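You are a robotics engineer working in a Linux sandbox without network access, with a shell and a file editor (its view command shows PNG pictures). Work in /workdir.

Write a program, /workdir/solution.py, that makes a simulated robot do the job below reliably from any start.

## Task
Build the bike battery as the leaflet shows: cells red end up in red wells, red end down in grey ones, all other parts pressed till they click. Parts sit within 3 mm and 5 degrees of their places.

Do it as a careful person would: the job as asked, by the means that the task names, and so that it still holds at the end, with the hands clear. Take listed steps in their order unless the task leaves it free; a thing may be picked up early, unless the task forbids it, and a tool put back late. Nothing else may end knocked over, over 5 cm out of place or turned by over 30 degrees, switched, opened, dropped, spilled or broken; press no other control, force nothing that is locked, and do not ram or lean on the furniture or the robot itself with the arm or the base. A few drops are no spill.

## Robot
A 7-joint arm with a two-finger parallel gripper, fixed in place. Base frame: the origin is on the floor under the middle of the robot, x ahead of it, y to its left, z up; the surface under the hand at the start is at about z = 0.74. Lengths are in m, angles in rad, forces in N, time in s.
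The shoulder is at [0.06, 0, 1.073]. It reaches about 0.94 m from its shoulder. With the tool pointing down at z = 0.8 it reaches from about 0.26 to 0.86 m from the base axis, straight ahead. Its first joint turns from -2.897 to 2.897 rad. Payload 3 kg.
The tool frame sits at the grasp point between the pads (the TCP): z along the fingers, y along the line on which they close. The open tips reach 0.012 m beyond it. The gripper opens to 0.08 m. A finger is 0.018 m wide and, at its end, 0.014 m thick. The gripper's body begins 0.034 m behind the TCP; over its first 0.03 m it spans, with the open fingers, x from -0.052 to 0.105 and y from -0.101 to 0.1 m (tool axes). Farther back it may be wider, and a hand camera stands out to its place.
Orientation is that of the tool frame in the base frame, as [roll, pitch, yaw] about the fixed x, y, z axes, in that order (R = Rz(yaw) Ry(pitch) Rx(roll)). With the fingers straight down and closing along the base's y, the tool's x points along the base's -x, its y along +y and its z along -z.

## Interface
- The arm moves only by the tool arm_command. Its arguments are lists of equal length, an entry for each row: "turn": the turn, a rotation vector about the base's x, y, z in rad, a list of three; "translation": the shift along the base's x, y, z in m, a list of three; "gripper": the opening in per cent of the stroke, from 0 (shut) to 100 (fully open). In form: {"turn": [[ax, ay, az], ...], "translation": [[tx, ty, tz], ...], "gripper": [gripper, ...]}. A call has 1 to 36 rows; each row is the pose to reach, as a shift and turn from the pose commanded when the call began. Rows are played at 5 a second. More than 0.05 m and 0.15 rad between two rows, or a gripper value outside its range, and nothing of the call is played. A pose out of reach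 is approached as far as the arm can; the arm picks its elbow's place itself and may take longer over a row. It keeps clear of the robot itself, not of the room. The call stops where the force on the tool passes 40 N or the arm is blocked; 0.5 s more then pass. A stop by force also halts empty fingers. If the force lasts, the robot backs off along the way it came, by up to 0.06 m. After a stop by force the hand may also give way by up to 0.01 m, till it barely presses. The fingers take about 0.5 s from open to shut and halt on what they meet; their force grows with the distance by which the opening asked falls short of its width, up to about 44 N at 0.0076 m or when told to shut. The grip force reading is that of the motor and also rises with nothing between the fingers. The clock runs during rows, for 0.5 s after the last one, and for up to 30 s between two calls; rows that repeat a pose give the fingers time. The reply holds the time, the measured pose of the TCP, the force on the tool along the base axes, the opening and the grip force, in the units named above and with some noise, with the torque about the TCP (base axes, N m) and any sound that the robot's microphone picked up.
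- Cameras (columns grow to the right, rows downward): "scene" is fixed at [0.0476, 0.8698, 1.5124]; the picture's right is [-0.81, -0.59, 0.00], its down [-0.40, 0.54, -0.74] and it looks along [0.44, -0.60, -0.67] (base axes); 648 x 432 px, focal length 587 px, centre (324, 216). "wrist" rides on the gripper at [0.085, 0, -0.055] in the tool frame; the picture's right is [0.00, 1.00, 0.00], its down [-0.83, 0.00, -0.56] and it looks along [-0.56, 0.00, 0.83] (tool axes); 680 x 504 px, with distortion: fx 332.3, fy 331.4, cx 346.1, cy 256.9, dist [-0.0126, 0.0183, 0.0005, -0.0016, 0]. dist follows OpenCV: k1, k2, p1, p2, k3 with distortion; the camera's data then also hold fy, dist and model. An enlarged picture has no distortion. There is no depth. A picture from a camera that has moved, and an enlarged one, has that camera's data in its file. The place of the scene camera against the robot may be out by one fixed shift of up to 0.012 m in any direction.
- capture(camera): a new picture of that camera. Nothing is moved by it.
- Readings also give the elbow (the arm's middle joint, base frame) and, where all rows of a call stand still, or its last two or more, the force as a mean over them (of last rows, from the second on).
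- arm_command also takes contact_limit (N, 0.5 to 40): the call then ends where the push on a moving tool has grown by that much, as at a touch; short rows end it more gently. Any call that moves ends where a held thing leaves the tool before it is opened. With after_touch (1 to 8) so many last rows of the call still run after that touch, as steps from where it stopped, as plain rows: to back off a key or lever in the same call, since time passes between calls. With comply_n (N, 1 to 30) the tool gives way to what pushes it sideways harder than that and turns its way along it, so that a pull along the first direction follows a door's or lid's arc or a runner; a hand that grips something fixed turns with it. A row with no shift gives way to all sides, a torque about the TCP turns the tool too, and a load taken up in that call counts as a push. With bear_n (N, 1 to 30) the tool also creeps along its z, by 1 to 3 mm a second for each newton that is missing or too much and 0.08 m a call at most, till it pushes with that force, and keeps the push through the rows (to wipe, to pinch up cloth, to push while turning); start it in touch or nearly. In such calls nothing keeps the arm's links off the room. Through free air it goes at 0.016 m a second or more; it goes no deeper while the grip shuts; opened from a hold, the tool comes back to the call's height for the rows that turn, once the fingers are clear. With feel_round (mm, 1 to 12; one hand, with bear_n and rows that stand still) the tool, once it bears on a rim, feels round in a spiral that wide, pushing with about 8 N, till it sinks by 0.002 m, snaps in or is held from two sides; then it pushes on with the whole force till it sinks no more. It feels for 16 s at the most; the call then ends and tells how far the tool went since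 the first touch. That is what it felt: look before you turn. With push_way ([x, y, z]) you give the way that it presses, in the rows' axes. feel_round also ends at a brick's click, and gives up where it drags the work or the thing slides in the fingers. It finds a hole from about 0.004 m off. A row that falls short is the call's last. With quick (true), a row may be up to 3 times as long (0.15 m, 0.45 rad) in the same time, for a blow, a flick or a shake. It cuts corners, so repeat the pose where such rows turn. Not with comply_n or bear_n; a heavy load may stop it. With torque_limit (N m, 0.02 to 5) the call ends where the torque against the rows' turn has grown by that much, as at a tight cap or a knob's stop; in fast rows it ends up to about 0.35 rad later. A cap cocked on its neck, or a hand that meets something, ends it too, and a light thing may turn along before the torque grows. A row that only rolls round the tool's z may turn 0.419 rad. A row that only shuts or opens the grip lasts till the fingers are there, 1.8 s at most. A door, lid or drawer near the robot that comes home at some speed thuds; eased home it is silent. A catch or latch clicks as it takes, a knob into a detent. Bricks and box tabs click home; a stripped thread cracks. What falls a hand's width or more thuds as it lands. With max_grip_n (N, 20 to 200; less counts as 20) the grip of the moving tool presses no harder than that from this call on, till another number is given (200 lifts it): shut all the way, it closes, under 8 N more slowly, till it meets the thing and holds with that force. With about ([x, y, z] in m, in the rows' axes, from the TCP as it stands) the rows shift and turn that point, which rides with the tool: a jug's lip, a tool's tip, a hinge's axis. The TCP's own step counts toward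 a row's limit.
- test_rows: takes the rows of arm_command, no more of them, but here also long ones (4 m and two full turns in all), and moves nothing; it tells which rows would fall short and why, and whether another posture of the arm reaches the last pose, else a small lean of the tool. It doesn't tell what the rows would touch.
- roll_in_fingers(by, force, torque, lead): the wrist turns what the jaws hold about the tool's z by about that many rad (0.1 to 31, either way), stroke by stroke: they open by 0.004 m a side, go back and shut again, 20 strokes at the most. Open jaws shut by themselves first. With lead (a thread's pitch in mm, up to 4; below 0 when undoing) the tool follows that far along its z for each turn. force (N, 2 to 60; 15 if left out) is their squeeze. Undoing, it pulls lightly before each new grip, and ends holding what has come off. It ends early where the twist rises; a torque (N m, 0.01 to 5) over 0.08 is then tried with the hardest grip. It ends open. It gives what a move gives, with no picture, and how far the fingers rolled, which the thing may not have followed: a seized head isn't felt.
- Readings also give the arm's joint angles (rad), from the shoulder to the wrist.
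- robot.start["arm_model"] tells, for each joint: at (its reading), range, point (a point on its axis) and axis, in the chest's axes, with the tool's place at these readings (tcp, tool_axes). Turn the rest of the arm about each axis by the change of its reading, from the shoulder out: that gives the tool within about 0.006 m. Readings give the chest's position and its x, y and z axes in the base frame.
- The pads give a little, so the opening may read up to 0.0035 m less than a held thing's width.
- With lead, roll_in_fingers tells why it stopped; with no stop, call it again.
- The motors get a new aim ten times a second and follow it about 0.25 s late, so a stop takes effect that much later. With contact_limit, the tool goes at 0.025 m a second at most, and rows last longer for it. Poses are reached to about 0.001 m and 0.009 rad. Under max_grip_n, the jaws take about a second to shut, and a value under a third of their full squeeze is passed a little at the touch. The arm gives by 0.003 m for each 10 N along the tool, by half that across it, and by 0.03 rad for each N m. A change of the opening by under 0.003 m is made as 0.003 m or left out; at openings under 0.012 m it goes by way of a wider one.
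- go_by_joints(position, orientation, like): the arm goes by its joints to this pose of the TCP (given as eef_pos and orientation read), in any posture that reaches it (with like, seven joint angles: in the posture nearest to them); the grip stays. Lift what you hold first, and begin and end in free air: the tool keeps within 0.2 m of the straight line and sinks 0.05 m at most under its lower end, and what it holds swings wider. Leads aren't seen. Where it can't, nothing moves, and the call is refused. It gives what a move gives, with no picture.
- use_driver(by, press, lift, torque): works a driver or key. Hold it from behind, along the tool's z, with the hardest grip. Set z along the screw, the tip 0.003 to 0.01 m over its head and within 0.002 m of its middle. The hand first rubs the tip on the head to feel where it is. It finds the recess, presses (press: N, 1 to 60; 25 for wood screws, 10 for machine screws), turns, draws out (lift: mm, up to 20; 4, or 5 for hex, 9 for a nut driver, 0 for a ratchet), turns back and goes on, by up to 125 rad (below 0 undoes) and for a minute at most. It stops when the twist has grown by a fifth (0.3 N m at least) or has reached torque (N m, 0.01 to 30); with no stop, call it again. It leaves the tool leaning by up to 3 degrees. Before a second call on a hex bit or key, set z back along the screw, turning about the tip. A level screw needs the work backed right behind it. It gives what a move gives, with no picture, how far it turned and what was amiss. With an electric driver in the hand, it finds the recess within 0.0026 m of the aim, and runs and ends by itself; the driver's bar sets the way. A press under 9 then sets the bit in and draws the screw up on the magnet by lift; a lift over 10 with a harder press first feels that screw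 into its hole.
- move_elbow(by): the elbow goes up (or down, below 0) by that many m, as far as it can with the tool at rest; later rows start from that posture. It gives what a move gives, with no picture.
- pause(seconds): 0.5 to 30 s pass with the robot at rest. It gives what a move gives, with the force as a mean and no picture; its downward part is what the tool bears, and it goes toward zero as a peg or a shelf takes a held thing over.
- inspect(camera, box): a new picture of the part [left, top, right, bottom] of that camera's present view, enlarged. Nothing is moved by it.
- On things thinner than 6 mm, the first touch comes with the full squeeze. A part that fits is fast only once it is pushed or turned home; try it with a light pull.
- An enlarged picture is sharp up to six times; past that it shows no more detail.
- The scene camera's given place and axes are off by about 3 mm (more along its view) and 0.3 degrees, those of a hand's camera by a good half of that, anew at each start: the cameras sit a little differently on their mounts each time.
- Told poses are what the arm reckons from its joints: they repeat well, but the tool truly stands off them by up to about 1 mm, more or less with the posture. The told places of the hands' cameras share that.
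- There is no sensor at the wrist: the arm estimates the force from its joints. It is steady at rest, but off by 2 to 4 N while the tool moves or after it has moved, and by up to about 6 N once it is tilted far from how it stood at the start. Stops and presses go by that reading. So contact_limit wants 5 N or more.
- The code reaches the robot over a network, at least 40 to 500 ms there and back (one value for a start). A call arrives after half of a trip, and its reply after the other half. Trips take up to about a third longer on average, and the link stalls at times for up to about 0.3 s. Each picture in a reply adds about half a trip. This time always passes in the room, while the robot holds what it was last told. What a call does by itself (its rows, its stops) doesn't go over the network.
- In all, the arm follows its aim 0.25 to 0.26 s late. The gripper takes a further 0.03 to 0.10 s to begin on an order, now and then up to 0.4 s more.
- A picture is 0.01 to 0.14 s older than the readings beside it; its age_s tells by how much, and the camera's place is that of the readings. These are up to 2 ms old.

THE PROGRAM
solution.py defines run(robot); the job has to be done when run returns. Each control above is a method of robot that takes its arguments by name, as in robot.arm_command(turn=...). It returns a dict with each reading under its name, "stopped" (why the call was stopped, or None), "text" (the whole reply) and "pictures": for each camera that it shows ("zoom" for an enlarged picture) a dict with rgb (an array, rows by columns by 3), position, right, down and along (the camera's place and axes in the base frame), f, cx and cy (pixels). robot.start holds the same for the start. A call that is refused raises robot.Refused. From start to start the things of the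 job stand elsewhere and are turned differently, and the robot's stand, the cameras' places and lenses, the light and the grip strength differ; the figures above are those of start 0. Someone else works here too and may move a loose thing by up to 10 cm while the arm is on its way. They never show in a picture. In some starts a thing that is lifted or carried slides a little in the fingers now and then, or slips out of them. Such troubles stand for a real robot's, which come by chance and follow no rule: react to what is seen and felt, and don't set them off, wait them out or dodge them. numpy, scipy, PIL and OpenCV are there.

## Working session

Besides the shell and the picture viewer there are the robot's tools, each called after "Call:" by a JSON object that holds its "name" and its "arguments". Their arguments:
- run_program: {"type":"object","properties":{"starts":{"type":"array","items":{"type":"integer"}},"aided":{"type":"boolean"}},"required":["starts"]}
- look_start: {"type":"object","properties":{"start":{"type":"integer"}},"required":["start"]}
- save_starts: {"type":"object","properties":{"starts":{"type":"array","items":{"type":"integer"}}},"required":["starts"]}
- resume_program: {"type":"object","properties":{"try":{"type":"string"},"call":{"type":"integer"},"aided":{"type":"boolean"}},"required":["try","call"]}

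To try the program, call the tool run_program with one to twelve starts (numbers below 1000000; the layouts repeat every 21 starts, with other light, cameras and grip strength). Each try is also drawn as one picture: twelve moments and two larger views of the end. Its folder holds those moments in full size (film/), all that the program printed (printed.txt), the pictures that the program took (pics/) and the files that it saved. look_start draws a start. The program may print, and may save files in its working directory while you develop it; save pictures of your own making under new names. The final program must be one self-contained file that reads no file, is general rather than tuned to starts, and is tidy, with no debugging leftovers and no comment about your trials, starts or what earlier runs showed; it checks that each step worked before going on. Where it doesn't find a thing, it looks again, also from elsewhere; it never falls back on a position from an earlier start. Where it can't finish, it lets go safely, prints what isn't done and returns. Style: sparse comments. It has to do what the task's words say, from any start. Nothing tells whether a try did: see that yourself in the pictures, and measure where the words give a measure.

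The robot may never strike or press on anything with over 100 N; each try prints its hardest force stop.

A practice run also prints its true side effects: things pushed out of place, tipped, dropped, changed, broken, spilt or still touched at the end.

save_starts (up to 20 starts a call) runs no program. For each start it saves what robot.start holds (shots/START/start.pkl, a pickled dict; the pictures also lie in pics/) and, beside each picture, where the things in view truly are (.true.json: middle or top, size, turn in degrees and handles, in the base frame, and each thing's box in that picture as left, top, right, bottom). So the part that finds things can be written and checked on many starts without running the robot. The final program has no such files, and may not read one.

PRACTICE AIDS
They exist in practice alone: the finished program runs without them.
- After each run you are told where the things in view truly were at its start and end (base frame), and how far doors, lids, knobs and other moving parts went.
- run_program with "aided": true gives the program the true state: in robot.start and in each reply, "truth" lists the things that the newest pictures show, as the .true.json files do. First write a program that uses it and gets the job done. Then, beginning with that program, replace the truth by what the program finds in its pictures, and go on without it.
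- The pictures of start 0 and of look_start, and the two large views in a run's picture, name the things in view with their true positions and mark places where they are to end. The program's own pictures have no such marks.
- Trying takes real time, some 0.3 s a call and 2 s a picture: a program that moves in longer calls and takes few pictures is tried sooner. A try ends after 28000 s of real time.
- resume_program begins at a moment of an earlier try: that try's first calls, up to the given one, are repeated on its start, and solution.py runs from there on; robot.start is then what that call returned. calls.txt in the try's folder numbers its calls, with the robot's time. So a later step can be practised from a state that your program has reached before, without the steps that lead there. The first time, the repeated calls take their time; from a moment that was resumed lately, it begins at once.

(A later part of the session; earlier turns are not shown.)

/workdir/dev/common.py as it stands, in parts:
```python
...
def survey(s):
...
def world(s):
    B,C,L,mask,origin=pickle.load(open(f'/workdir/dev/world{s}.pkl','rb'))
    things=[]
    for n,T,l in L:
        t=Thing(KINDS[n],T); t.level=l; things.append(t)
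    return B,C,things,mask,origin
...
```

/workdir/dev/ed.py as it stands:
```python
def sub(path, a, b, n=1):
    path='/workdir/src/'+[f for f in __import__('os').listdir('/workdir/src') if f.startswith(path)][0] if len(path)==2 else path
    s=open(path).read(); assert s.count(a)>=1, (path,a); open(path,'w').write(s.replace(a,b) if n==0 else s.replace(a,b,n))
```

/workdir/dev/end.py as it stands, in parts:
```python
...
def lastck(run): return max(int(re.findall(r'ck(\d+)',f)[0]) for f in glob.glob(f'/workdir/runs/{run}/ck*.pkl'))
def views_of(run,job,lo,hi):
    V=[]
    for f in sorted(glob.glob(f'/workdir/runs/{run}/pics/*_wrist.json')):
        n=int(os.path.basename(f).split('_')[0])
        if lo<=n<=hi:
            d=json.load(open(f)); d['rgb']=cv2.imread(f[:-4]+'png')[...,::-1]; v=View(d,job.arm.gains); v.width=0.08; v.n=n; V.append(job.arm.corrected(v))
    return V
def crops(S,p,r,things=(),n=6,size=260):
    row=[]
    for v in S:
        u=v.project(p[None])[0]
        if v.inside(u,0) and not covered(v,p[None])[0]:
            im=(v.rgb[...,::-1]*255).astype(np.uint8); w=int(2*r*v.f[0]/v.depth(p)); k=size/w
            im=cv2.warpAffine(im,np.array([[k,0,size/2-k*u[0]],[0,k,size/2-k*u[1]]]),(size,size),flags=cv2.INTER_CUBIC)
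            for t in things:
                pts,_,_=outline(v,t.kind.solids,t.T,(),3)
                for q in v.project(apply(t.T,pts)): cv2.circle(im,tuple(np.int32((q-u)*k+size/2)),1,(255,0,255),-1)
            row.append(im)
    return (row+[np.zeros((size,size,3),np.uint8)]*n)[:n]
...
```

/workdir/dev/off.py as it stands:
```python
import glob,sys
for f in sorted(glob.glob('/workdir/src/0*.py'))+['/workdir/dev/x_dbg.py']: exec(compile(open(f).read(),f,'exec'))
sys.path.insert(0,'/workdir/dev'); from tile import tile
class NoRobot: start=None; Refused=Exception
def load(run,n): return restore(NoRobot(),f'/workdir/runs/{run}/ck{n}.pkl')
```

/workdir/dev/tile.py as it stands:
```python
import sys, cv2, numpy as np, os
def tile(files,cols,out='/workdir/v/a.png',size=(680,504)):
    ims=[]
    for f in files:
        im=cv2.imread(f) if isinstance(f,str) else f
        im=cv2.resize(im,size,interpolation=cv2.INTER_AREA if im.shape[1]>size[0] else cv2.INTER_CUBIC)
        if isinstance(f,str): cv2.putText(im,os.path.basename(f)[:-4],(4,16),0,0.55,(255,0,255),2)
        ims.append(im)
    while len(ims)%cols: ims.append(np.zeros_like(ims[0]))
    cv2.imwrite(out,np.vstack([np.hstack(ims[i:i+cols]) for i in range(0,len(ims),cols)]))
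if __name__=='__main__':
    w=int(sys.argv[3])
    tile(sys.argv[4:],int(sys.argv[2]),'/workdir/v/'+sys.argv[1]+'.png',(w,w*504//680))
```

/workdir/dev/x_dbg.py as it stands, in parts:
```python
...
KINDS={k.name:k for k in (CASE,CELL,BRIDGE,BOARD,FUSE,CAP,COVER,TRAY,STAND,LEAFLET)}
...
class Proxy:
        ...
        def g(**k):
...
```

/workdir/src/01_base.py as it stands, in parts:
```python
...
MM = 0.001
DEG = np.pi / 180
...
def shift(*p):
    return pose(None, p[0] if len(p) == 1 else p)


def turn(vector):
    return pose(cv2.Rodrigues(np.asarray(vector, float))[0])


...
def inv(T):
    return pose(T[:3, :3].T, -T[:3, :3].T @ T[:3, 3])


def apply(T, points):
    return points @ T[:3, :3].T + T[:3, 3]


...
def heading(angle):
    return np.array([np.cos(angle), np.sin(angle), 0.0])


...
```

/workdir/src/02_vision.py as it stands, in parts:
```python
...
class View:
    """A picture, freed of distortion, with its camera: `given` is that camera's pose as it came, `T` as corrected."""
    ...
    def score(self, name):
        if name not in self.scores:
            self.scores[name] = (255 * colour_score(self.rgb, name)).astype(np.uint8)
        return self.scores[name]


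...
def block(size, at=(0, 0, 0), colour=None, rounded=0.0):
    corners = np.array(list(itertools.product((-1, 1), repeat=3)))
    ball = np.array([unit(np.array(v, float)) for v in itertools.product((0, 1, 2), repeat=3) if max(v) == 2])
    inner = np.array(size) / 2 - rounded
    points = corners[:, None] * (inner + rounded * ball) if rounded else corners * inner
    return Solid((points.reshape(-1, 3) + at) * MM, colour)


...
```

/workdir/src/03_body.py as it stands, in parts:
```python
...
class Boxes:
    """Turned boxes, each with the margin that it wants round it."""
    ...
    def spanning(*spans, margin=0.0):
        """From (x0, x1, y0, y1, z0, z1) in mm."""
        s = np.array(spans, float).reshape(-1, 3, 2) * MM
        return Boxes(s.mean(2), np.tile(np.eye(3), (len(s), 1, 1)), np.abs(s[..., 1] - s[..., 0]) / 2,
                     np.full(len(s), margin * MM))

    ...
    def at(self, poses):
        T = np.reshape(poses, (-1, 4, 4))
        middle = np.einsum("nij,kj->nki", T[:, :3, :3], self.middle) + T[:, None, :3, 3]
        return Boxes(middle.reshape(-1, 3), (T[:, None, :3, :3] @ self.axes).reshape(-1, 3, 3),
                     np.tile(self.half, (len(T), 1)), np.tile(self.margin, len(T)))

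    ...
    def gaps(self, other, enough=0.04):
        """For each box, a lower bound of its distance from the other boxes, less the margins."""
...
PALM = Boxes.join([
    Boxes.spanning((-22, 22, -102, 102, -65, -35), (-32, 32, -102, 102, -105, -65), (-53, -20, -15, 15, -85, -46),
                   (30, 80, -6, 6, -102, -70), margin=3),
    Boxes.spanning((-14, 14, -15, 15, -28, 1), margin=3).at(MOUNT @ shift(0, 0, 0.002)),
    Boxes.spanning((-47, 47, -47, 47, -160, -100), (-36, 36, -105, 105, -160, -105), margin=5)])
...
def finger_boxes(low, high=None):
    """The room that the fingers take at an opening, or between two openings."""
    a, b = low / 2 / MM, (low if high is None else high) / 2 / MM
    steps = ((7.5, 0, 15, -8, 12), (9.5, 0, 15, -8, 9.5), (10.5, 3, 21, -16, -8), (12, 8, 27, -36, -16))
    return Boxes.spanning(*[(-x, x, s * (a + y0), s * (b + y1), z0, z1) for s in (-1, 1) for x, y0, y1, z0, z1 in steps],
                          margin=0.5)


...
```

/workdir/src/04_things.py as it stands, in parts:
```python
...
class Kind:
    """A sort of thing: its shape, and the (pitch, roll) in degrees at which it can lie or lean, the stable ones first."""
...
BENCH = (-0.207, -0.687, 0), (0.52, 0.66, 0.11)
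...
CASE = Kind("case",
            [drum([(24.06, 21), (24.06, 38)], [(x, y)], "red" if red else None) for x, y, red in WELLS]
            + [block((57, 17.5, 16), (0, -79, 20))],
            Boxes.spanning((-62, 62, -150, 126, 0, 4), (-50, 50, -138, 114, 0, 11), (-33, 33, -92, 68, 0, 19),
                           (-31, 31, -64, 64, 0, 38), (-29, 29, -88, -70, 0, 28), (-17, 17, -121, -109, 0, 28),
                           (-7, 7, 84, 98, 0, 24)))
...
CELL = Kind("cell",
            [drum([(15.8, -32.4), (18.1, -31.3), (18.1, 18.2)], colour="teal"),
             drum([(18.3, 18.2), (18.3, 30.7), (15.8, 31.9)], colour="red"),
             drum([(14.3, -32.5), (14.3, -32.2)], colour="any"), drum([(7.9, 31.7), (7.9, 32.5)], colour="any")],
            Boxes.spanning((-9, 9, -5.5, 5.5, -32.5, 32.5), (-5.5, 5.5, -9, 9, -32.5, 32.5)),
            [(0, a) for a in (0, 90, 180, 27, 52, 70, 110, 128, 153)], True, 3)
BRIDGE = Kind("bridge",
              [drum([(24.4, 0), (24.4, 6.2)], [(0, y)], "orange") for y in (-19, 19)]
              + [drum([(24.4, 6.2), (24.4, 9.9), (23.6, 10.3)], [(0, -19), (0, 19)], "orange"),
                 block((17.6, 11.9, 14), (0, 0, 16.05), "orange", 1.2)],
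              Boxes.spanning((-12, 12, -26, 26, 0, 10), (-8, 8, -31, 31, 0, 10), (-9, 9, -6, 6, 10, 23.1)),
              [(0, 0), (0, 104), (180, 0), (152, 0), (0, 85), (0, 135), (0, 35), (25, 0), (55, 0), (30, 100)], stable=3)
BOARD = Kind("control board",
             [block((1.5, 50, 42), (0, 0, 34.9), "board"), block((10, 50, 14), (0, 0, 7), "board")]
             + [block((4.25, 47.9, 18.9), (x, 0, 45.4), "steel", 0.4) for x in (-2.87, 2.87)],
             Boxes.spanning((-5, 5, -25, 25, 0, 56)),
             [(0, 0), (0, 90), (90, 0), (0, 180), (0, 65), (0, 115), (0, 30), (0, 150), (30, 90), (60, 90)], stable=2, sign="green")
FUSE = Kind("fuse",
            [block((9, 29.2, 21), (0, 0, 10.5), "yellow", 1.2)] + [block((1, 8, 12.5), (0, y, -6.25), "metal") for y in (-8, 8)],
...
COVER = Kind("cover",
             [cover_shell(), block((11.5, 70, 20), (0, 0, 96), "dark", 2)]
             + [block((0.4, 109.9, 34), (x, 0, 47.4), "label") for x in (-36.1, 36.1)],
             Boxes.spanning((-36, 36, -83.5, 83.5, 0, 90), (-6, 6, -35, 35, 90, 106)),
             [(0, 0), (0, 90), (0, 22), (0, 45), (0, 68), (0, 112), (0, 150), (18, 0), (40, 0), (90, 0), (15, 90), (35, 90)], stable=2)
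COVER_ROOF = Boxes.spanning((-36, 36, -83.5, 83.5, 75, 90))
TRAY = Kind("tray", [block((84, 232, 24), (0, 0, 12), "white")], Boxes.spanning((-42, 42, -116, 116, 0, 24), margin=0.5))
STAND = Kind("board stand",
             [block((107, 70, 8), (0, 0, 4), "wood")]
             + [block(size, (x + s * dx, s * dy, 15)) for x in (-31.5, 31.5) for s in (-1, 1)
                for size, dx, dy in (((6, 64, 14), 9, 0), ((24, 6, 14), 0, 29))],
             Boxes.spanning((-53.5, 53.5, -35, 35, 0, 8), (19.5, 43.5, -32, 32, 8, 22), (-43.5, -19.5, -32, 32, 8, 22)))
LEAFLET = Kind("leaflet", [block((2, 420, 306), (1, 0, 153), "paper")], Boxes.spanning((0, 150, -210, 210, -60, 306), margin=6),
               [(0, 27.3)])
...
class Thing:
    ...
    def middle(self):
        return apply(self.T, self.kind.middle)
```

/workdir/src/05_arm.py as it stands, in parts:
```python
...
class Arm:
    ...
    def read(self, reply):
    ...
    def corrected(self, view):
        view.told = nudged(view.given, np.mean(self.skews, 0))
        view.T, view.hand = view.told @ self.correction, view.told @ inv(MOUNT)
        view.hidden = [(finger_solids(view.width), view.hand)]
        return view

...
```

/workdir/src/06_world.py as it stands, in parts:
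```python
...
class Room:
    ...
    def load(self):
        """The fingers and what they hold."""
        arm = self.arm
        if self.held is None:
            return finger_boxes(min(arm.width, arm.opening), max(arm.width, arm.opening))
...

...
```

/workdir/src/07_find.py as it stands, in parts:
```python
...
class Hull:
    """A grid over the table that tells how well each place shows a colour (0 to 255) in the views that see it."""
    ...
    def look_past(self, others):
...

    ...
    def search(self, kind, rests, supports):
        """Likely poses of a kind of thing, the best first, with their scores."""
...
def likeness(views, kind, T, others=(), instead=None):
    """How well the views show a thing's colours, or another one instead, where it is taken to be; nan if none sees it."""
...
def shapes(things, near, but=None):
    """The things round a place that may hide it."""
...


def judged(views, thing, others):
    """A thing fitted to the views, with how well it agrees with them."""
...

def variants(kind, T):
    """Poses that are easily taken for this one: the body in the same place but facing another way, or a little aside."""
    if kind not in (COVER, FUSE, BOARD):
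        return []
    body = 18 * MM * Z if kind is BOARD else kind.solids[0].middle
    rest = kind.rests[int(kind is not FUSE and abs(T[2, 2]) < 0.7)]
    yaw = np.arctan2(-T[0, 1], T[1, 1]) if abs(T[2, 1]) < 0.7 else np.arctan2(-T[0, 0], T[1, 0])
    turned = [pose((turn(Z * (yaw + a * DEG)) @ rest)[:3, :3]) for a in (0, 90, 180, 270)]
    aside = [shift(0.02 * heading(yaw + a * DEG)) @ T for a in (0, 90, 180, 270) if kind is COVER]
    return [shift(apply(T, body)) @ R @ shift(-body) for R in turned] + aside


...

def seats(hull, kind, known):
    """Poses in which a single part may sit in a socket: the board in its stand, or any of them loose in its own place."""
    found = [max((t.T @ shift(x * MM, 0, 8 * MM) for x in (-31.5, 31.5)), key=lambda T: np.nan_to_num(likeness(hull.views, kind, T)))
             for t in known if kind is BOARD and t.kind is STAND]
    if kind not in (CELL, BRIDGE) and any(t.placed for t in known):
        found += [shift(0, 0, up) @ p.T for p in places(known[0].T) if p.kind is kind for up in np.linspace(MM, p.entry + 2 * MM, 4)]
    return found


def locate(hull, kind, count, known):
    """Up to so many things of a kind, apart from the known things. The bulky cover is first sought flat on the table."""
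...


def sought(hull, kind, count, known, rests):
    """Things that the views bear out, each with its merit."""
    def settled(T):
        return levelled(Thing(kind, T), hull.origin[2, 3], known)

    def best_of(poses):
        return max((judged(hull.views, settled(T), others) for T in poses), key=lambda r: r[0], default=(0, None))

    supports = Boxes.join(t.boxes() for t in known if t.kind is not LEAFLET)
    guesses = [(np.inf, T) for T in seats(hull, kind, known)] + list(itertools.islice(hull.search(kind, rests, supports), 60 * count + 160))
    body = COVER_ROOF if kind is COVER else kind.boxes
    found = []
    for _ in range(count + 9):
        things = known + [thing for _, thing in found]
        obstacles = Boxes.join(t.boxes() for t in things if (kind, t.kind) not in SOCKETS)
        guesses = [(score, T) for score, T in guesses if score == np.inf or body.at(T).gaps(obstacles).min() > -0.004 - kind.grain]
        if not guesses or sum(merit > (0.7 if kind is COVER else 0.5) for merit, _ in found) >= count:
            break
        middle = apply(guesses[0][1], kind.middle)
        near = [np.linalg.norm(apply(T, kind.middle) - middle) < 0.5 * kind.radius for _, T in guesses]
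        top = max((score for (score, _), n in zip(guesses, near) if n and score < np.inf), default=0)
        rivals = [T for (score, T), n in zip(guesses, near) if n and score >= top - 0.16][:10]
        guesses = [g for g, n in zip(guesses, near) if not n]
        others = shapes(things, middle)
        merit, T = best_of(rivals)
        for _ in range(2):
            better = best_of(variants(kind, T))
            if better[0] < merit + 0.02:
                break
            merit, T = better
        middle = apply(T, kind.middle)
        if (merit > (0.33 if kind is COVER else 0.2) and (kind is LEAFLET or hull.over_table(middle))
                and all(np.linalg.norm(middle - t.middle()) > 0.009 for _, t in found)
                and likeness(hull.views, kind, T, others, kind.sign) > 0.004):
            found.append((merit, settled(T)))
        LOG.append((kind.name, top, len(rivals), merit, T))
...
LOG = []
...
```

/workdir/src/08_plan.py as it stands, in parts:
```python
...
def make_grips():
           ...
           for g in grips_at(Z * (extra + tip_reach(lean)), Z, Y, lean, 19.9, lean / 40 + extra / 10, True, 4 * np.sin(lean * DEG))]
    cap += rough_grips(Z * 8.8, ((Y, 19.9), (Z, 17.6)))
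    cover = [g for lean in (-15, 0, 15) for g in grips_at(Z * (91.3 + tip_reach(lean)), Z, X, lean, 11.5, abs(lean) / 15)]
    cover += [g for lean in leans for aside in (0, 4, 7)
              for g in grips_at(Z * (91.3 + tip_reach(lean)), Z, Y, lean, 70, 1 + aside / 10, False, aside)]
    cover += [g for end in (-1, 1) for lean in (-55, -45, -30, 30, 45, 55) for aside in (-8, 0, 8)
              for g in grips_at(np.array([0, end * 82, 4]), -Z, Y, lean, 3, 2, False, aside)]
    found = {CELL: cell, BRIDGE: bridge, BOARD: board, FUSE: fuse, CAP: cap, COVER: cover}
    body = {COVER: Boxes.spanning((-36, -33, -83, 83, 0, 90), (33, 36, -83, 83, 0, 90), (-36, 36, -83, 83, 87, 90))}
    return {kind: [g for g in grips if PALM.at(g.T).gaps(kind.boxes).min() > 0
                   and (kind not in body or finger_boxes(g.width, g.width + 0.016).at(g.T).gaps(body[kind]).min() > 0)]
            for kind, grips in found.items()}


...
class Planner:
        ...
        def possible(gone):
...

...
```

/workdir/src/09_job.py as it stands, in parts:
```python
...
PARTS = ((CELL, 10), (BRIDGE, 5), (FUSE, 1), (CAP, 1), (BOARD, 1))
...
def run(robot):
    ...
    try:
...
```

View /workdir/v/a.png

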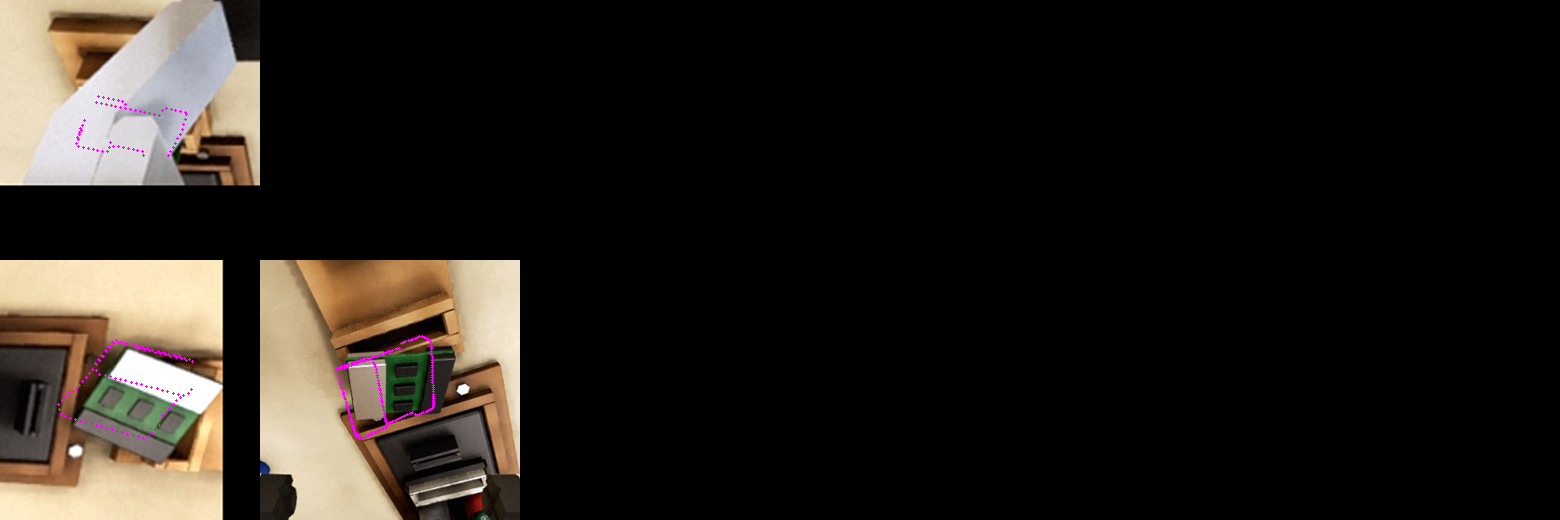

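```bash
cd /workdir && export OMP_NUM_THREADS=1 OPENBLAS_NUM_THREADS=1 && grep -n "DROP.*cover\|PLAN the cover\|Setback" runs/023_start24/log.txt | cut -c1-140; ls runs/023_start24/pics | sed -n 1,3p; tail -3 runs/023_start24/calls.txt | cut -c1-150; grep -A12 "DROP cover" runs/023_start23/log.txt | grep -v go_by | cut -c1-140
```

```text
61:[131] t=238 PLAN the cover 4.6 w12 t0o8>t0o8 home=False from [122.2  245.47   0.  ]
67:DROP cover [  83. -273.  192.]
68:Setback: the arm was stopped on its way (dropped).
69:DROP found cover [ 292. -165.   38.] tilt 64 level False 0.74
181:Setback: something has been moved.
182:DROP found cover [ 208. -309.   74.] tilt 2 level False 0.47
257:Setback: the arm was stopped on its way (dropped).
258:DROP found cover [ 223. -309.   64.] tilt 24 level False 0.36
311:Setback: the arm was stopped on its way (dropped).
348:[640] t=1225 PLAN the cover 0.1 w12 t24o8>t0o8 home=True from [ 244.89 -306.42   15.43]
356:Setback: the fingers did not get to the cover.
360:DROP found cover [ 215. -309.   68.] tilt 12 level False 0.42
361:[671] t=1274 PLAN the cover 4.4 w70 t5o5>t15o5 home=False from [ 203.92 -306.87   16.14]
369:Setback: the cover was not gripped.
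370:DROP found cover [ 270. -136.   59.] tilt 65 level False 0.35
371:[704] t=1357 PLAN the cover 5.1 w70 t35o5>t30o5 home=False from [ 317.58 -139.83   36.84]
380:Setback: the cover was not gripped.
381:DROP found cover [ 208. -309.   75.] tilt 2 level False 0.40
382:[737] t=1440 PLAN the cover 2.2 w12 t15o8>t15o8 home=True from [ 206.13 -309.33   21.7 ]
390:Setback: the cover was not gripped.
394:DROP found cover [ 222. -306.   50.] tilt 151 level False 0.64
395:[772] t=1526 PLAN the cover 10.8 w3 t26o8>t35o8 home=False from [ 247.78 -302.13   96.49]
406:[793] t=1587 PLAN the cover 4.6 w70 t45o5>t45o5 home=False from [  68.75 -392.24   36.3 ]
414:[812] t=1635 PLAN the cover 0.0 w12 t0o8>t0o8 home=True from [  42.06 -437.75    0.  ]
000_scene.json
000_scene.png
000_wrist.json
841 1679.8 s arm_command
842 1681.1 s arm_command
843 1682.0 s arm_command
DROP cover [183. 276. 170.]
Setback: the arm was stopped on its way (dropped).
DROP found cover [ 316. -180.   31.] tilt 55 level False 0.74
[550] t=937 PLAN the cover 5.6 w70 t25o5>t30o5 home=False from [ 360.03 -178.74    0.45]
  [556] wide cover moved [-0.06  0.78  0.93 -0.65 -0.14 -0.23] share 0.71 like 1.00
  [558] close cover moved [ 0.74 -0.73  0.98 -0.7  -0.61 -0.15] share 0.72 like 1.00
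  [560] down [-0.21  0.49  0.11  0.02 -0.14  0.13]
```

```bash
cd /workdir && export OMP_NUM_THREADS=1 OPENBLAS_NUM_THREADS=1 && ls runs/023_start23/pics | grep png | tail -32 | tr '\n' ' '; python dev/end.py 023.23:cover:550 023.24:cover:704 023.24:cover:737 023.24:cover:772
```

```text
547_zoom.png 548_wrist.png 567_wrist.png 569_zoom.png 576_zoom.png 581_wrist.png 583_wrist.png 585_wrist.png 590_wrist.png 594_wrist.png 596_wrist.png 598_wrist.png 600_wrist.png 607_wrist.png 609_zoom.png 619_wrist.png 621_wrist.png 623_wrist.png 628_wrist.png 631_wrist.png 633_wrist.png 635_wrist.png 637_wrist.png 643_wrist.png 645_zoom.png 651_zoom.png 653_zoom.png 659_wrist.png 661_zoom.png 668_zoom.png 670_zoom.png 671_wrist.png 023_start23 550 cover [ 316.5  -180.02   30.65] [-0.82 -0.    0.57] False
023_start24 704 cover [ 269.72 -136.47   59.37] [-0.9   0.02  0.43] False
023_start24 737 cover [ 207.86 -309.15   74.68] [-0.03  0.    1.  ] False
023_start24 772 cover [ 222.11 -306.32   50.31] [-0.49  0.   -0.87] False
```

```bash
cd /workdir && cat dev/show.py dev/resurvey.py; tail -1 runs/023_start23/calls.txt; grep -o "^ *\[[0-9]*\]" runs/023_start23/log.txt | tail -1
```

```text
exec(open('/workdir/dev/rec.py').read())
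ims=[]
for a in sys.argv[2:]:
    run,ns=a.split(':'); run=run if '_' in run else run.replace('.','_start').zfill(3)
    for o in records(run,None,None,[int(n) for n in ns.split(',')]):
        NOTES.clear(); k=o.thing.kind
        try:
            if o.tag=='hand': T0=o.view.hand@o.eyes.gripped; o.eyes.in_hand(o.view); T=o.view.hand@o.room.in_hand; S=k.solids
            elif o.tag=='case': T0=o.eyes.case; o.eyes.case_in(o.view); T=NOTES[-1][2]; S=LANDMARKS
            else: T0=o.thing.T; S=k.solids; o.eyes.confirm(o.view,o.thing,(6,4,3,2) if o.tag=='wide' else (3,2,1.2,.8)); T=o.thing.T
        except Trouble: T=NOTES[-1][2]
        ims.append(draw(o.view,[(S,T0,(255,0,255)),(S,T,(0,255,0))],f'{run[:3]}.{run[9:]} {o.n} {o.tag}'))
c=int(sys.argv[1]); w=min(680,1800//c); tile(ims,c,size=(w,w*504//680))
exec(open('/workdir/dev/end.py').read().split("if __name__")[0])
ims=[]
for a in sys.argv[1:]:
    run,kind,*n=a.split(':'); run=run.replace('.','_start'); n=int(n[0]) if n else lastck(run); job=load(run,n)
    V=views_of(run,job,n-24,n)[-8:]; job.eyes.tour=lambda o=0:[]; LOG.clear(); t0=time.time(); job.eyes.survey(V)
    print(run,n,len(job.room.things),f'{time.time()-t0:.0f}s')
    for l in LOG:
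        if kind in l[0]: print('   ',l[0],f'{l[1]:.2f} {l[2]} {l[3]:.2f}',apply(inv(job.eyes.case),apply(l[4],KINDS[l[0]].middle))/MM,l[4][2,:3])
    for t in job.room.things:
        if kind in t.kind.name and t.kind in GRIPS and not t.placed: ims+=crops(V,t.middle(),0.08,[t])
tile(ims,6,size=(260,260))
634 1134.8 s arm_command
  [631]
```

```bash
cd /workdir && cat runs/023_start23/pics/581_wrist.json | tr -d '\n ' | cut -c1-600; echo; sed -n '545,556p' runs/023_start23/calls.txt; head -5 runs/023_start23/calls.txt; ls runs/023_start23/pics | grep png | head -24 | tr '\n' ' '; cat dev/rec.py | head -30
```

```text
{"position":[0.6595,0.2478,1.1605],"right":[0.7051,0.7091,0.0026],"down":[0.6105,-0.6089,0.5063],"along":[0.3607,-0.3555,-0.8623],"f":332.3,"cx":346.1,"cy":256.9,"fy":331.4,"dist":[-0.0126,0.0183,0.0005,-0.0016,0],"model":"radial","age_s":0.042}

545 931.2 s arm_command
546 931.5 s capture
547 933.9 s arm_command
548 934.1 s capture
549 936.8 s arm_command
550 937.1 s capture
551 972.3 s arm_command
552 974.1 s arm_command
553 975.1 s go_by_joints
554 976.7 s go_by_joints
555 977.7 s go_by_joints
556 978.0 s capture
1 1.9 s arm_command
2 2.9 s go_by_joints
3 4.8 s go_by_joints
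4 5.8 s go_by_joints
5 6.1 s capture
000_scene.png 000_wrist.png 006_wrist.png 008_zoom.png 011_zoom.png 013_zoom.png 016_zoom.png 018_zoom.png 021_zoom.png 023_zoom.png 026_zoom.png 030_wrist.png 033_wrist.png 039_wrist.png 041_wrist.png 049_wrist.png 051_wrist.png 054_wrist.png 056_wrist.png 059_wrist.png 061_zoom.png 069_zoom.png 072_zoom.png 073_wrist.png import glob,sys,pickle,time
for f in sorted(glob.glob('/workdir/src/0*.py')): exec(open(f).read())
np.set_printoptions(precision=2, suppress=True, linewidth=220)
sys.path.insert(0,'/workdir/dev'); from tile import tile
KINDS={k.name:k for k in (CASE,CELL,BRIDGE,BOARD,FUSE,CAP,COVER,TRAY,STAND,LEAFLET)}
def d6(A,B): return np.r_[(A[:3,3]-B[:3,3])/MM, turn_of(A@inv(B))/DEG]
class NS: pass
def records(run,tags=None,kinds=None,ns=None):
    with open(f'/workdir/runs/{run}/fits.pkl','rb') as f:
        while True:
            try: r=pickle.load(f)
            except EOFError: return
            if tags and r['tag'] not in tags or kinds and r['things'][r['index']][0] not in kinds or ns and r['n'] not in ns: continue
            v=View.__new__(View); vars(v).update(r['view']); v.rgb=cv2.imdecode(v.png,1)/np.float32(255); v.scores={}; v.hidden=[(finger_solids(v.width),v.hand)]
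            room=Room.__new__(Room); room.things=[]; room.table=r['table']; room.edges=r['edges']; room.in_hand=r['in_hand']; room.arm=None; room.walls=[]
            for n,x in r['things']:
                t=Thing(KINDS[n],None); vars(t).update(x); room.things.append(t)
            o=NS(); o.view=v; o.room=room; o.thing=room.things[r['index']]; room.held=o.thing if r['tag'] in('hand','case') else None
            o.eyes=Eyes(room); o.eyes.case=r['case']; o.eyes.gripped=r['gripped']; o.n=r['n']; o.tag=r['tag']; o.run=run
            yield o
def draw(view,items,label='',gamma=0.8,scale=1):
    im=(view.rgb[...,::-1]**gamma*255).astype(np.uint8).copy()
    im=cv2.resize(im,None,fx=scale,fy=scale,interpolation=cv2.INTER_CUBIC)
    for solids,T,col in items:
        p,_,_=outline(view,solids,T,(),5)
        for u in view.project(apply(T,p)): cv2.circle(im,tuple(((u+0.5)*scale-0.5).round().astype(int)),1,col,-1)
    cv2.putText(im,label,(4,20),0,0.7,(255,0,255),2)
    return im
NOTES=[]
def note(*a): NOTES.append(a)
```

```bash
cd /workdir && export OMP_NUM_THREADS=1 OPENBLAS_NUM_THREADS=1 && python - <<'E'
s=open('dev/end.py').read()
a=s.index('def views_of'); b=s.index('def crops')
s=s[:a]+'''def views_of(run,job,lo,hi,kinds=('wrist',)):
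    V=[]; calls=[int(l.split()[0]) for l in open(f'/workdir/runs/{run}/calls.txt') if re.search('capture|inspect',l)]
    files=[f for f in sorted(glob.glob(f'/workdir/runs/{run}/pics/*.json'),key=lambda f:int(os.path.basename(f).split('_')[0])) if '/000_' not in f and 'true' not in f]
    for n,f in zip(calls[::-1],files[::-1]):
        if lo<=n<=hi and any(k in os.path.basename(f) for k in kinds):
            d=json.load(open(f)); d['rgb']=cv2.imread(f[:-4]+'png')[...,::-1]; v=View(d,job.arm.gains); v.width=0.08; v.n=n; V.insert(0,job.arm.corrected(v))
    return V
'''+s[b:]
open('dev/end.py','w').write(s)
E
python dev/end.py 023.23:cover:550 023.24:cover:704 023.24:cover:737 023.24:cover:772
```

```text
023_start23 550 cover [ 316.5  -180.02   30.65] [-0.82 -0.    0.57] False
023_start24 704 cover [ 269.72 -136.47   59.37] [-0.9   0.02  0.43] False
023_start24 737 cover [ 207.86 -309.15   74.68] [-0.03  0.    1.  ] False
023_start24 772 cover [ 222.11 -306.32   50.31] [-0.49  0.   -0.87] False
```

View /workdir/v/a.png

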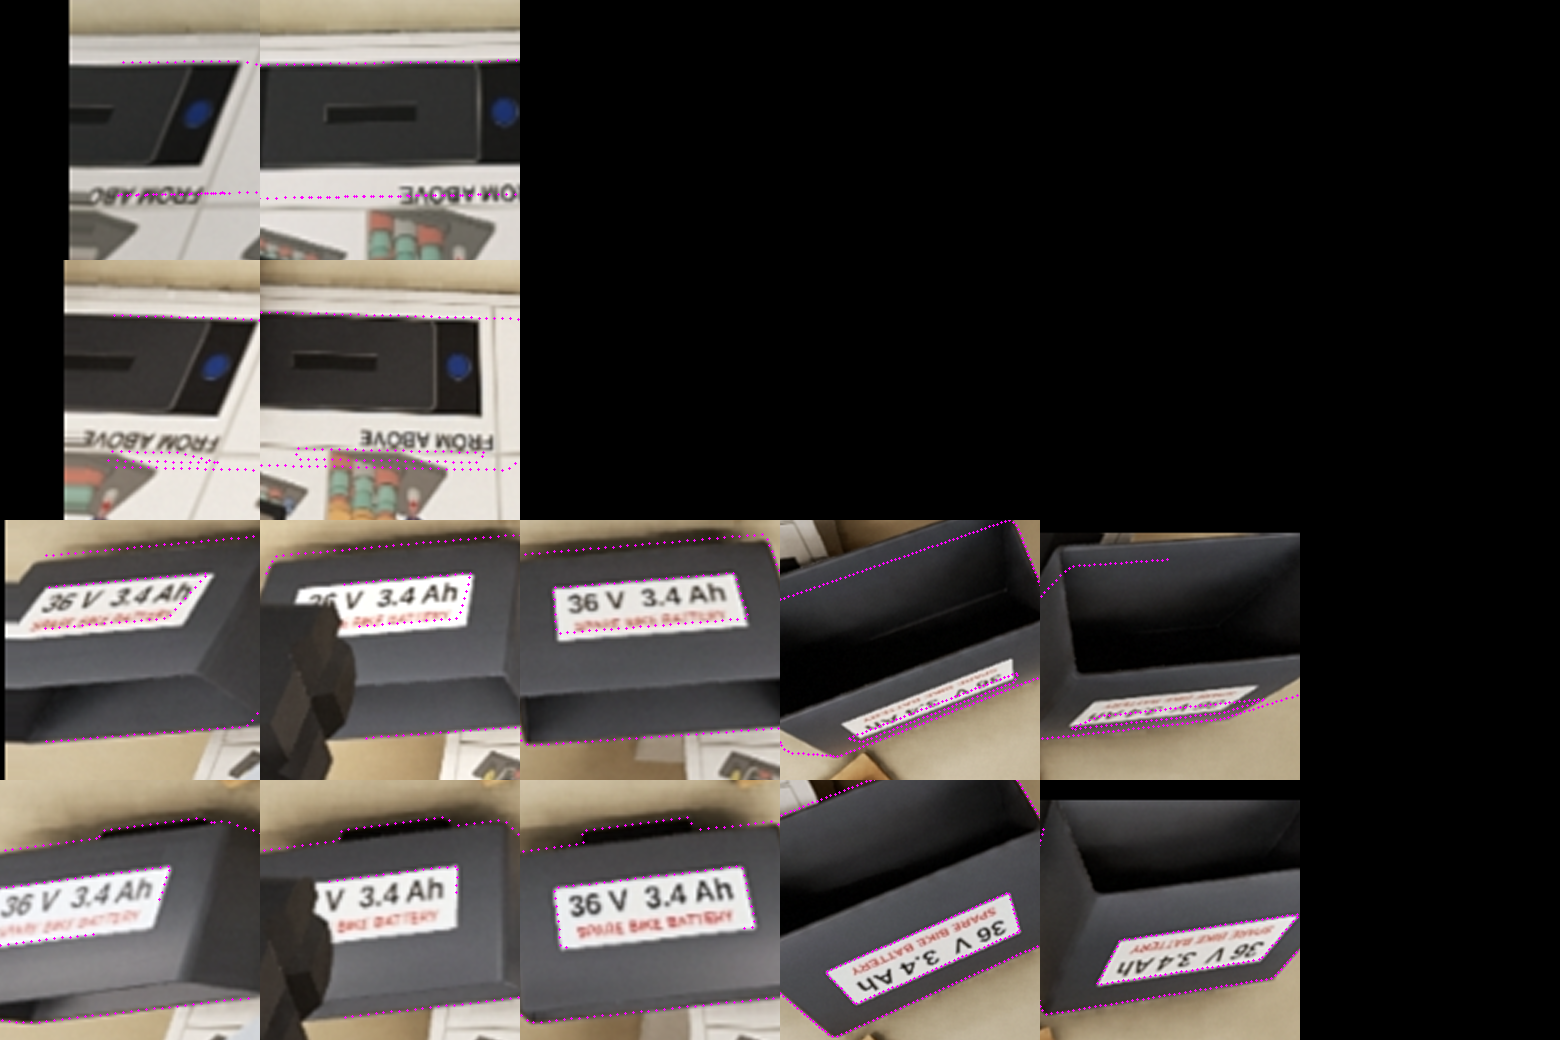

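```bash
cd /workdir && cp -r src /tmp/src_bak3 && export OMP_NUM_THREADS=1 OPENBLAS_NUM_THREADS=1 && python - <<'E'
exec(open('/workdir/dev/ed.py').read())
sub('04','''COVER_ROOF = Boxes.spanning((-36, 36, -83.5, 83.5, 75, 90))
''','''COVER_WALLS = Boxes.spanning((-36, -33, -83, 83, 0, 90), (33, 36, -83, 83, 0, 90), (-36, 36, -83, 83, 87, 90))
''')
sub('08','''    body = {COVER: Boxes.spanning((-36, -33, -83, 83, 0, 90), (33, 36, -83, 83, 0, 90), (-36, 36, -83, 83, 87, 90))}
    return {kind: [g for g in grips if PALM.at(g.T).gaps(kind.boxes).min() > 0
                   and (kind not in body or finger_boxes(g.width, g.width + 0.016).at(g.T).gaps(body[kind]).min() > 0)]
''','''    return {kind: [g for g in grips if PALM.at(g.T).gaps(kind.boxes).min() > 0
                   and (kind is not COVER or finger_boxes(g.width, g.width + 0.016).at(g.T).gaps(COVER_WALLS).min() > 0)]
''')
sub('07','''    aside = [shift(0.02 * heading(yaw + a * DEG)) @ T for a in (0, 90, 180, 270) if kind is COVER]
    return [shift(apply(T, body)) @ R @ shift(-body) for R in turned] + aside
''','''    found = [shift(apply(T, body)) @ R @ shift(-body) for R in turned]
    if doubtful:
        found += [T @ shift(k * kind.radius * axis) for axis in (X, Y, Z) for k in (-0.35, -0.18, 0.18, 0.35)]
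        found += [T @ shift(body) @ turn(axis * a * DEG) @ shift(-body) for axis in (X, Y, Z) for a in (-25, 25, 180)]
        found += [T @ shift(body) @ turn(Y * a * DEG) @ shift(-body) for a in (-150, -90, 90, 150) if kind is COVER]
    return found
''')
sub('07','def variants(kind, T):','def variants(kind, T, doubtful):')
sub('07','''        return max((judged(hull.views, settled(T), others) for T in poses), key=lambda r: r[0], default=(0, None))
''','''        return max((r for T in poses for r in [judged(hull.views, settled(T), others)] if possible(r[1], 6 * MM)),
                   key=lambda r: r[0], default=(0, None))
''')
sub('07','''    def best_of(poses):
''','''    def possible(T, play):
        return (COVER_WALLS if kind is COVER else kind.boxes).at(T).gaps(obstacles).min() > -play - kind.grain

    def best_of(poses):
''')
sub('07','''    body = COVER_ROOF if kind is COVER else kind.boxes
''','')
sub('07','''score == np.inf or body.at(T).gaps(obstacles).min() > -0.004 - kind.grain]''','''score == np.inf or possible(T, 4 * MM)]''')
sub('07','''        for _ in range(2):
            better = best_of(variants(kind, T))
''','''        if T is None:
            continue
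        for _ in range(5):
            better = best_of(variants(kind, T, 0.15 < merit < 0.7))
''')
E
cat > dev/rs.py <<'E'
exec(open('/workdir/dev/end.py').read().split("if __name__")[0])
ims=[]
out=sys.argv[1]
for a in sys.argv[2:]:
    run,kind,*n=a.split(':'); run=run.replace('.','_start'); n=int(n[0]) if n else lastck(run); job=load(run,n)
    V=views_of(run,job,n-34,n)[-8:]; LOG.clear(); t0=time.time()
    kind=[k for m,k in KINDS.items() if kind in m][0]
    hull=Hull(V,job.eyes.case,*BENCH); order=[CASE,LEAFLET,COVER,TRAY,STAND]+[k for k,_ in PARTS]
    known=[t for t in job.room.things if t.placed or order.index(t.kind)<order.index(kind)]
    if kind is not COVER: hull.look_past([(t.kind.solids,t.T) for t in known if t.kind in (LEAFLET,COVER) or t.placed])
    new=locate(hull,kind,dict(PARTS).get(kind,1)-sum(t.kind is kind for t in known),known)
    print(a,f'{time.time()-t0:.0f}s',*[f'| {l[3]:.2f} {(apply(inv(job.eyes.case),apply(l[4],kind.middle))/MM).round()} t{np.degrees(np.arccos(l[4][2,2].clip(-1,1))):.0f}' for l in sorted(LOG,key=lambda l:-l[3])[:3]],flush=True)
    for t in new[:1]: ims+=crops(V,t.middle(),1.4*kind.radius,[t],4,190)
cv2.imwrite(f'/workdir/v/{out}.png',np.vstack([np.hstack(ims[k:k+4]) for k in range(0,len(ims),4)]))
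E
python dev/rs.py b 023.22:board:413 023.22:board:557 023.28:board:452 023.28:board:484 023.28:board:531 023.28:board:586 > /tmp/a.txt 2>&1 &
python dev/rs.py c 023.23:cover:550 023.24:cover:671 023.24:cover:704 023.24:cover:737 023.24:cover:772 023.24:cover:158 > /tmp/b.txt 2>&1; wait; cat /tmp/a.txt /tmp/b.txt; ls runs/023_start24 | grep ck | tr '\n' ' '
```

```text
023.22:board:413 25s | 0.50 [-13. -82.  56.] t0 | 0.18 [  43. -263.   36.] t0
023.22:board:557 28s | 0.51 [-12. -83.  56.] t0 | 0.17 [  42. -262.   36.] t0
023.28:board:452 97s | 0.30 [34. 55. 39.] t0 | 0.26 [  12. -174.    5.] t90 | 0.22 [   9. -202.   36.] t0
023.28:board:484 77s | 0.30 [35. 52. 39.] t0 | 0.26 [ 33. -48.  41.] t5 | 0.24 [   9. -169.   28.] t0
023.28:board:531 138s | 0.33 [35. 61. 39.] t0 | 0.25 [  10. -198.   30.] t45 | 0.25 [   9. -169.   28.] t0
023.28:board:586 155s | 0.31 [  10. -178.   18.] t58 | 0.29 [35. 50. 39.] t0 | 0.29 [ 33. -47.  42.] t7
023.23:cover:550 42s | 0.65 [ 26. 302.  51.] t84 | 0.65 [ 26. 302.  51.] t84 | 0.09 [-207.  521.   53.] t0
023.24:cover:671 51s | 0.62 [ 212. -308.   54.] t167 | 0.14 [ 262. -353.   53.] t0 | 0.12 [ 288. -393.   36.] t90
023.24:cover:704 84s | 0.64 [ 212. -308.   54.] t167 | 0.64 [ 212. -308.   54.] t167 | 0.15 [ 261. -354.   53.] t0
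023.24:cover:737 79s | 0.62 [ 212. -309.   54.] t167 | 0.28 [ 276. -335.   35.] t92 | 0.21 [ 367. -369.   36.] t90
023.24:cover:772 57s | 0.64 [ 222. -306.   50.] t151 | 0.24 [ 205. -307.   95.] t6 | 0.12 [ 250. -352.   53.] t0
Traceback (most recent call last):
  File "/workdir/dev/rs.py", line 5, in <module>
    run,kind,*n=a.split(':'); run=run.replace('.','_start'); n=int(n[0]) if n else lastck(run); job=load(run,n)
                                                                                                    ~~~~^^^^^^^
  File "<string>", line 5, in load
  File "/workdir/dev/x_dbg.py", line 51, in restore
    st=pickle.load(open(path,'rb')); job=Job.__new__(Job); a=Arm.__new__(Arm); a.kin=Kinematics.__new__(Kinematics); vars(a.kin).update(st['kin']); vars(a).update(st['arm'])
                   ~~~~^^^^^^^^^^^
FileNotFoundError: [Errno 2] No such file or directory: '/workdir/runs/023_start24/ck158.pkl'
ck106.pkl ck131.pkl ck162.pkl ck184.pkl ck204.pkl ck223.pkl ck244.pkl ck265.pkl ck286.pkl ck312.pkl ck336.pkl ck359.pkl ck387.pkl ck404.pkl ck42.pkl ck433.pkl ck460.pkl ck491.pkl ck507.pkl ck535.pkl ck558.pkl ck589.pkl ck593.pkl ck613.pkl ck64.pkl ck640.pkl ck671.pkl ck704.pkl ck737.pkl ck772.pkl ck793.pkl ck812.pkl ck84.pkl ck842.pkl 
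```

```bash
cd /workdir && export OMP_NUM_THREADS=1 OPENBLAS_NUM_THREADS=1 && cat > dev/b6.py <<'E'
exec(open('/workdir/dev/end.py').read().split("if __name__")[0])
run='023_start28'; n=586; job=load(run,n); V=views_of(run,job,n-34,n)[-8:]
p=apply(job.eyes.case,np.array([7,-176,22])*MM)
row=crops(V,p,0.06,[],6,300)
G=[]
for v in V:
    w=copy.copy(v); w.rgb=np.stack([v.score('steel'),v.score('green'),v.score('board')],-1)/np.float32(255); G.append(w)
cv2.imwrite('/workdir/v/a.png',np.vstack([np.hstack(row[:5]),np.hstack(crops(G,p,0.06,[],6,300)[:5])]))
E
python dev/b6.py
```

```text
(no output)
```

View /workdir/v/a.png

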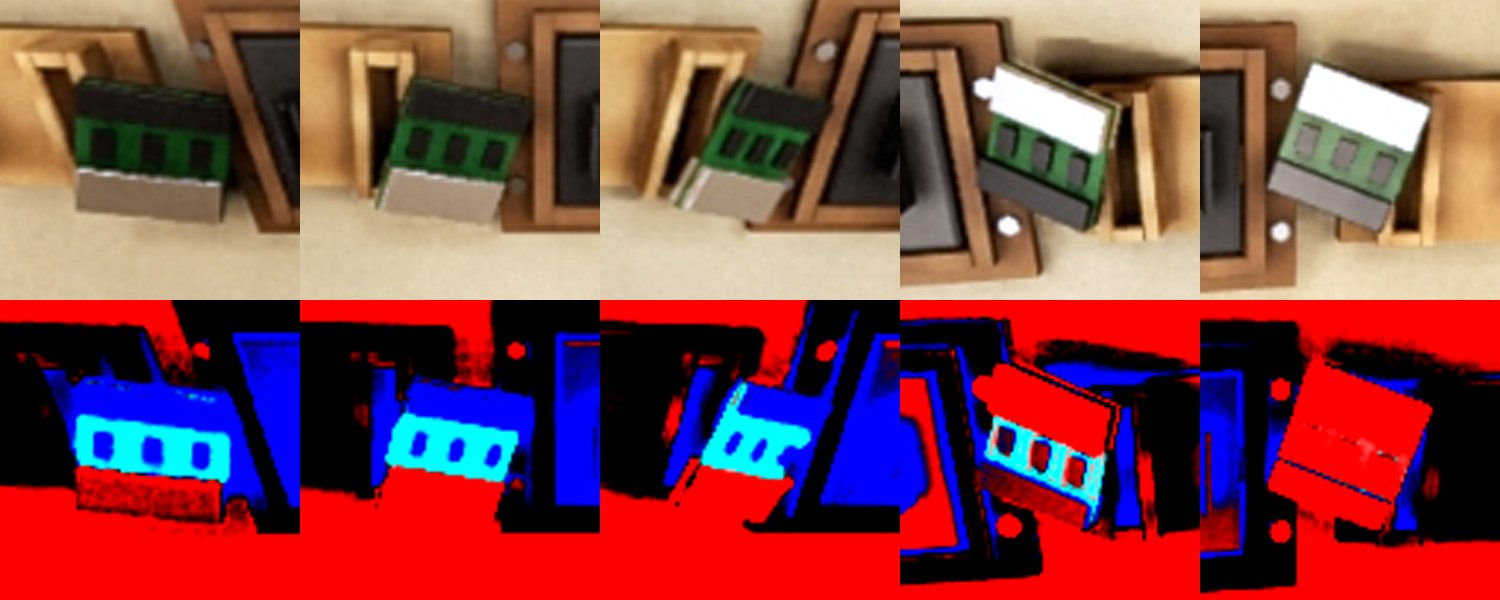

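```bash
cd /workdir && export OMP_NUM_THREADS=1 OPENBLAS_NUM_THREADS=1 && python - <<'E'
exec(open('/workdir/dev/ed.py').read())
sub('04','''FUSE = Kind("fuse",''','''BOARD_BAND = Kind("green band", [block((1.5, 50, 22), (0, 0, 25), "green")], Boxes.spanning((-1, 1, -25, 25, 14, 36)),
                  list(itertools.product((0, 22, -22, 45, -45), (90, 68, 45))))
FUSE = Kind("fuse",''')
sub('07','''def seats(hull, kind, known):
    """Poses in which a single part may sit in a socket: the board in its stand, or any of them loose in its own place."""
''','''def hunches(hull, kind, known, supports):
    """Poses that the search would miss: the board in its stand or leaning anywhere, or a single part loose in its own place."""
''')
sub('07','''    if kind not in (CELL, BRIDGE) and any(t.placed for t in known):
''','''    if kind is BOARD and any(t.placed for t in known):
        found += [T @ flip for _, T in itertools.islice(hull.search(BOARD_BAND, BOARD_BAND.rests, supports), 3)
                  for flip in (np.eye(4), shift(2 * BOARD_BAND.middle) @ turn(X * np.pi))]
    if kind not in (CELL, BRIDGE) and any(t.placed for t in known):
''')
sub('07','in seats(hull, kind, known)]','in hunches(hull, kind, known, supports)]')
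sub('07','if n and score >= top - 0.16][:10]','if n and score >= top - 0.16][:14]')
E
python dev/rs.py b 023.22:board:413 023.28:board:452 023.28:board:484 > /tmp/a.txt 2>&1 &
python dev/rs.py c 023.28:board:531 023.28:board:586 023.24:board:491 > /tmp/b.txt 2>&1; wait; cat /tmp/a.txt /tmp/b.txt
```

```text
023.22:board:413 33s | 0.50 [-13. -82.  56.] t0 | 0.18 [  43. -263.   36.] t0
023.28:board:452 79s | 0.34 [   6. -174.   22.] t83 | 0.30 [34. 55. 39.] t0 | 0.20 [ 38. -14.  73.] t4
023.28:board:484 123s | 0.33 [   9. -175.   22.] t84 | 0.31 [  11. -181.    3.] t83 | 0.30 [35. 52. 39.] t0
023.28:board:531 108s | 0.34 [   9. -175.   22.] t83 | 0.33 [35. 61. 39.] t0 | 0.21 [   5. -202.   37.] t22
023.28:board:586 156s | 0.35 [  10. -178.    5.] t90 | 0.33 [   9. -175.   22.] t84 | 0.29 [35. 50. 39.] t0
023.24:board:491 21s | 0.68 [105. -62.   5.] t90 | 0.13 [  93. -182.   36.] t0
```

```bash
cd /workdir && export OMP_NUM_THREADS=1 OPENBLAS_NUM_THREADS=1 && grep -n "def world" -A8 dev/common.py | head -12; cat > dev/b7.py <<'E'
exec(open('/workdir/dev/common.py').read())
for s in range(20):
    B,C,V=survey(s); S=[v for v in V if v.tag!='cal']; things=world(s)[2]
    t=[t for t in things if t.kind is BOARD][0]; o=shapes(things,t.middle(),t)
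    print(s,f'{likeness(S,BOARD,t.T,o):.2f} {likeness(S,BOARD_BAND,t.T,o+[(BOARD.solids[1:],t.T)]):.2f}',end=' | ')
E
python dev/b7.py & cat > dev/b8.py <<'E'
exec(open('/workdir/dev/end.py').read().split("if __name__")[0])
run='023_start28'; n=586; job=load(run,n); V=views_of(run,job,n-34,n)[-8:]
hull=Hull(V,job.eyes.case,*BENCH); known=[t for t in job.room.things if t.kind is not BOARD]
hull.look_past([(t.kind.solids,t.T) for t in known if t.kind in (LEAFLET,COVER) or t.placed])
locate(hull,BOARD,1,known); ims=[]
for l in sorted(LOG,key=lambda l:-l[3])[:5]:
    T=l[4]; o=shapes(known,T[:3,3])
    print(f'{l[3]:.2f}',(apply(inv(job.eyes.case),apply(T,BOARD.middle))/MM).round(),T[2,:3],f'{likeness(V,BOARD,T,o):.2f} {likeness(V,BOARD_BAND,T,o+[(BOARD.solids[1:],T)]):.2f}')
    ims.append(np.hstack(crops(V,apply(T,BOARD.middle),0.055,[Thing(BOARD,T)],5,260)))
cv2.imwrite('/workdir/v/a.png',np.vstack(ims[:2]))
E
python dev/b8.py; wait
```

```text
70:def world(s):
71-    B,C,L,mask,origin=pickle.load(open(f'/workdir/dev/world{s}.pkl','rb'))
72-    things=[]
73-    for n,T,l in L:
74-        t=Thing(KINDS[n],T); t.level=l; things.append(t)
75-    return B,C,things,mask,origin
76-def crops(S,p,r,things=(),n=8,size=200):
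77-    row=[]
78-    for v in S:
0 0.81 0.36 | 1 0.62 0.30 | 2 0.71 0.21 | 3 0.87 0.44 | 4 0.83 0.41 | 5 0.84 0.39 | 6 0.68 0.05 | 7 0.68 0.10 | 8 0.66 0.22 | 9 0.74 0.31 | 10 0.70 0.22 | 11 0.77 0.38 | 12 0.70 0.31 | 13 0.76 0.35 | 14 0.62 0.29 | 15 0.79 0.32 | 16 0.68 0.37 | 17 0.75 0.32 | 18 0.68 0.33 | 19 0.82 0.10 | 0.35 [  10. -178.    5.] [1. 0. 0.] 0.60 0.34
0.33 [   9. -175.   22.] [-0.94 -0.33  0.11] 0.78 0.49
0.29 [35. 50. 39.] [-0.  0.  1.] 0.62 0.00
0.29 [ 33. -47.  42.] [ 0.09 -0.09  0.99] 0.62 0.00
0.28 [29.  6. 39.] [-0.  0. -1.] 0.45 nan
```

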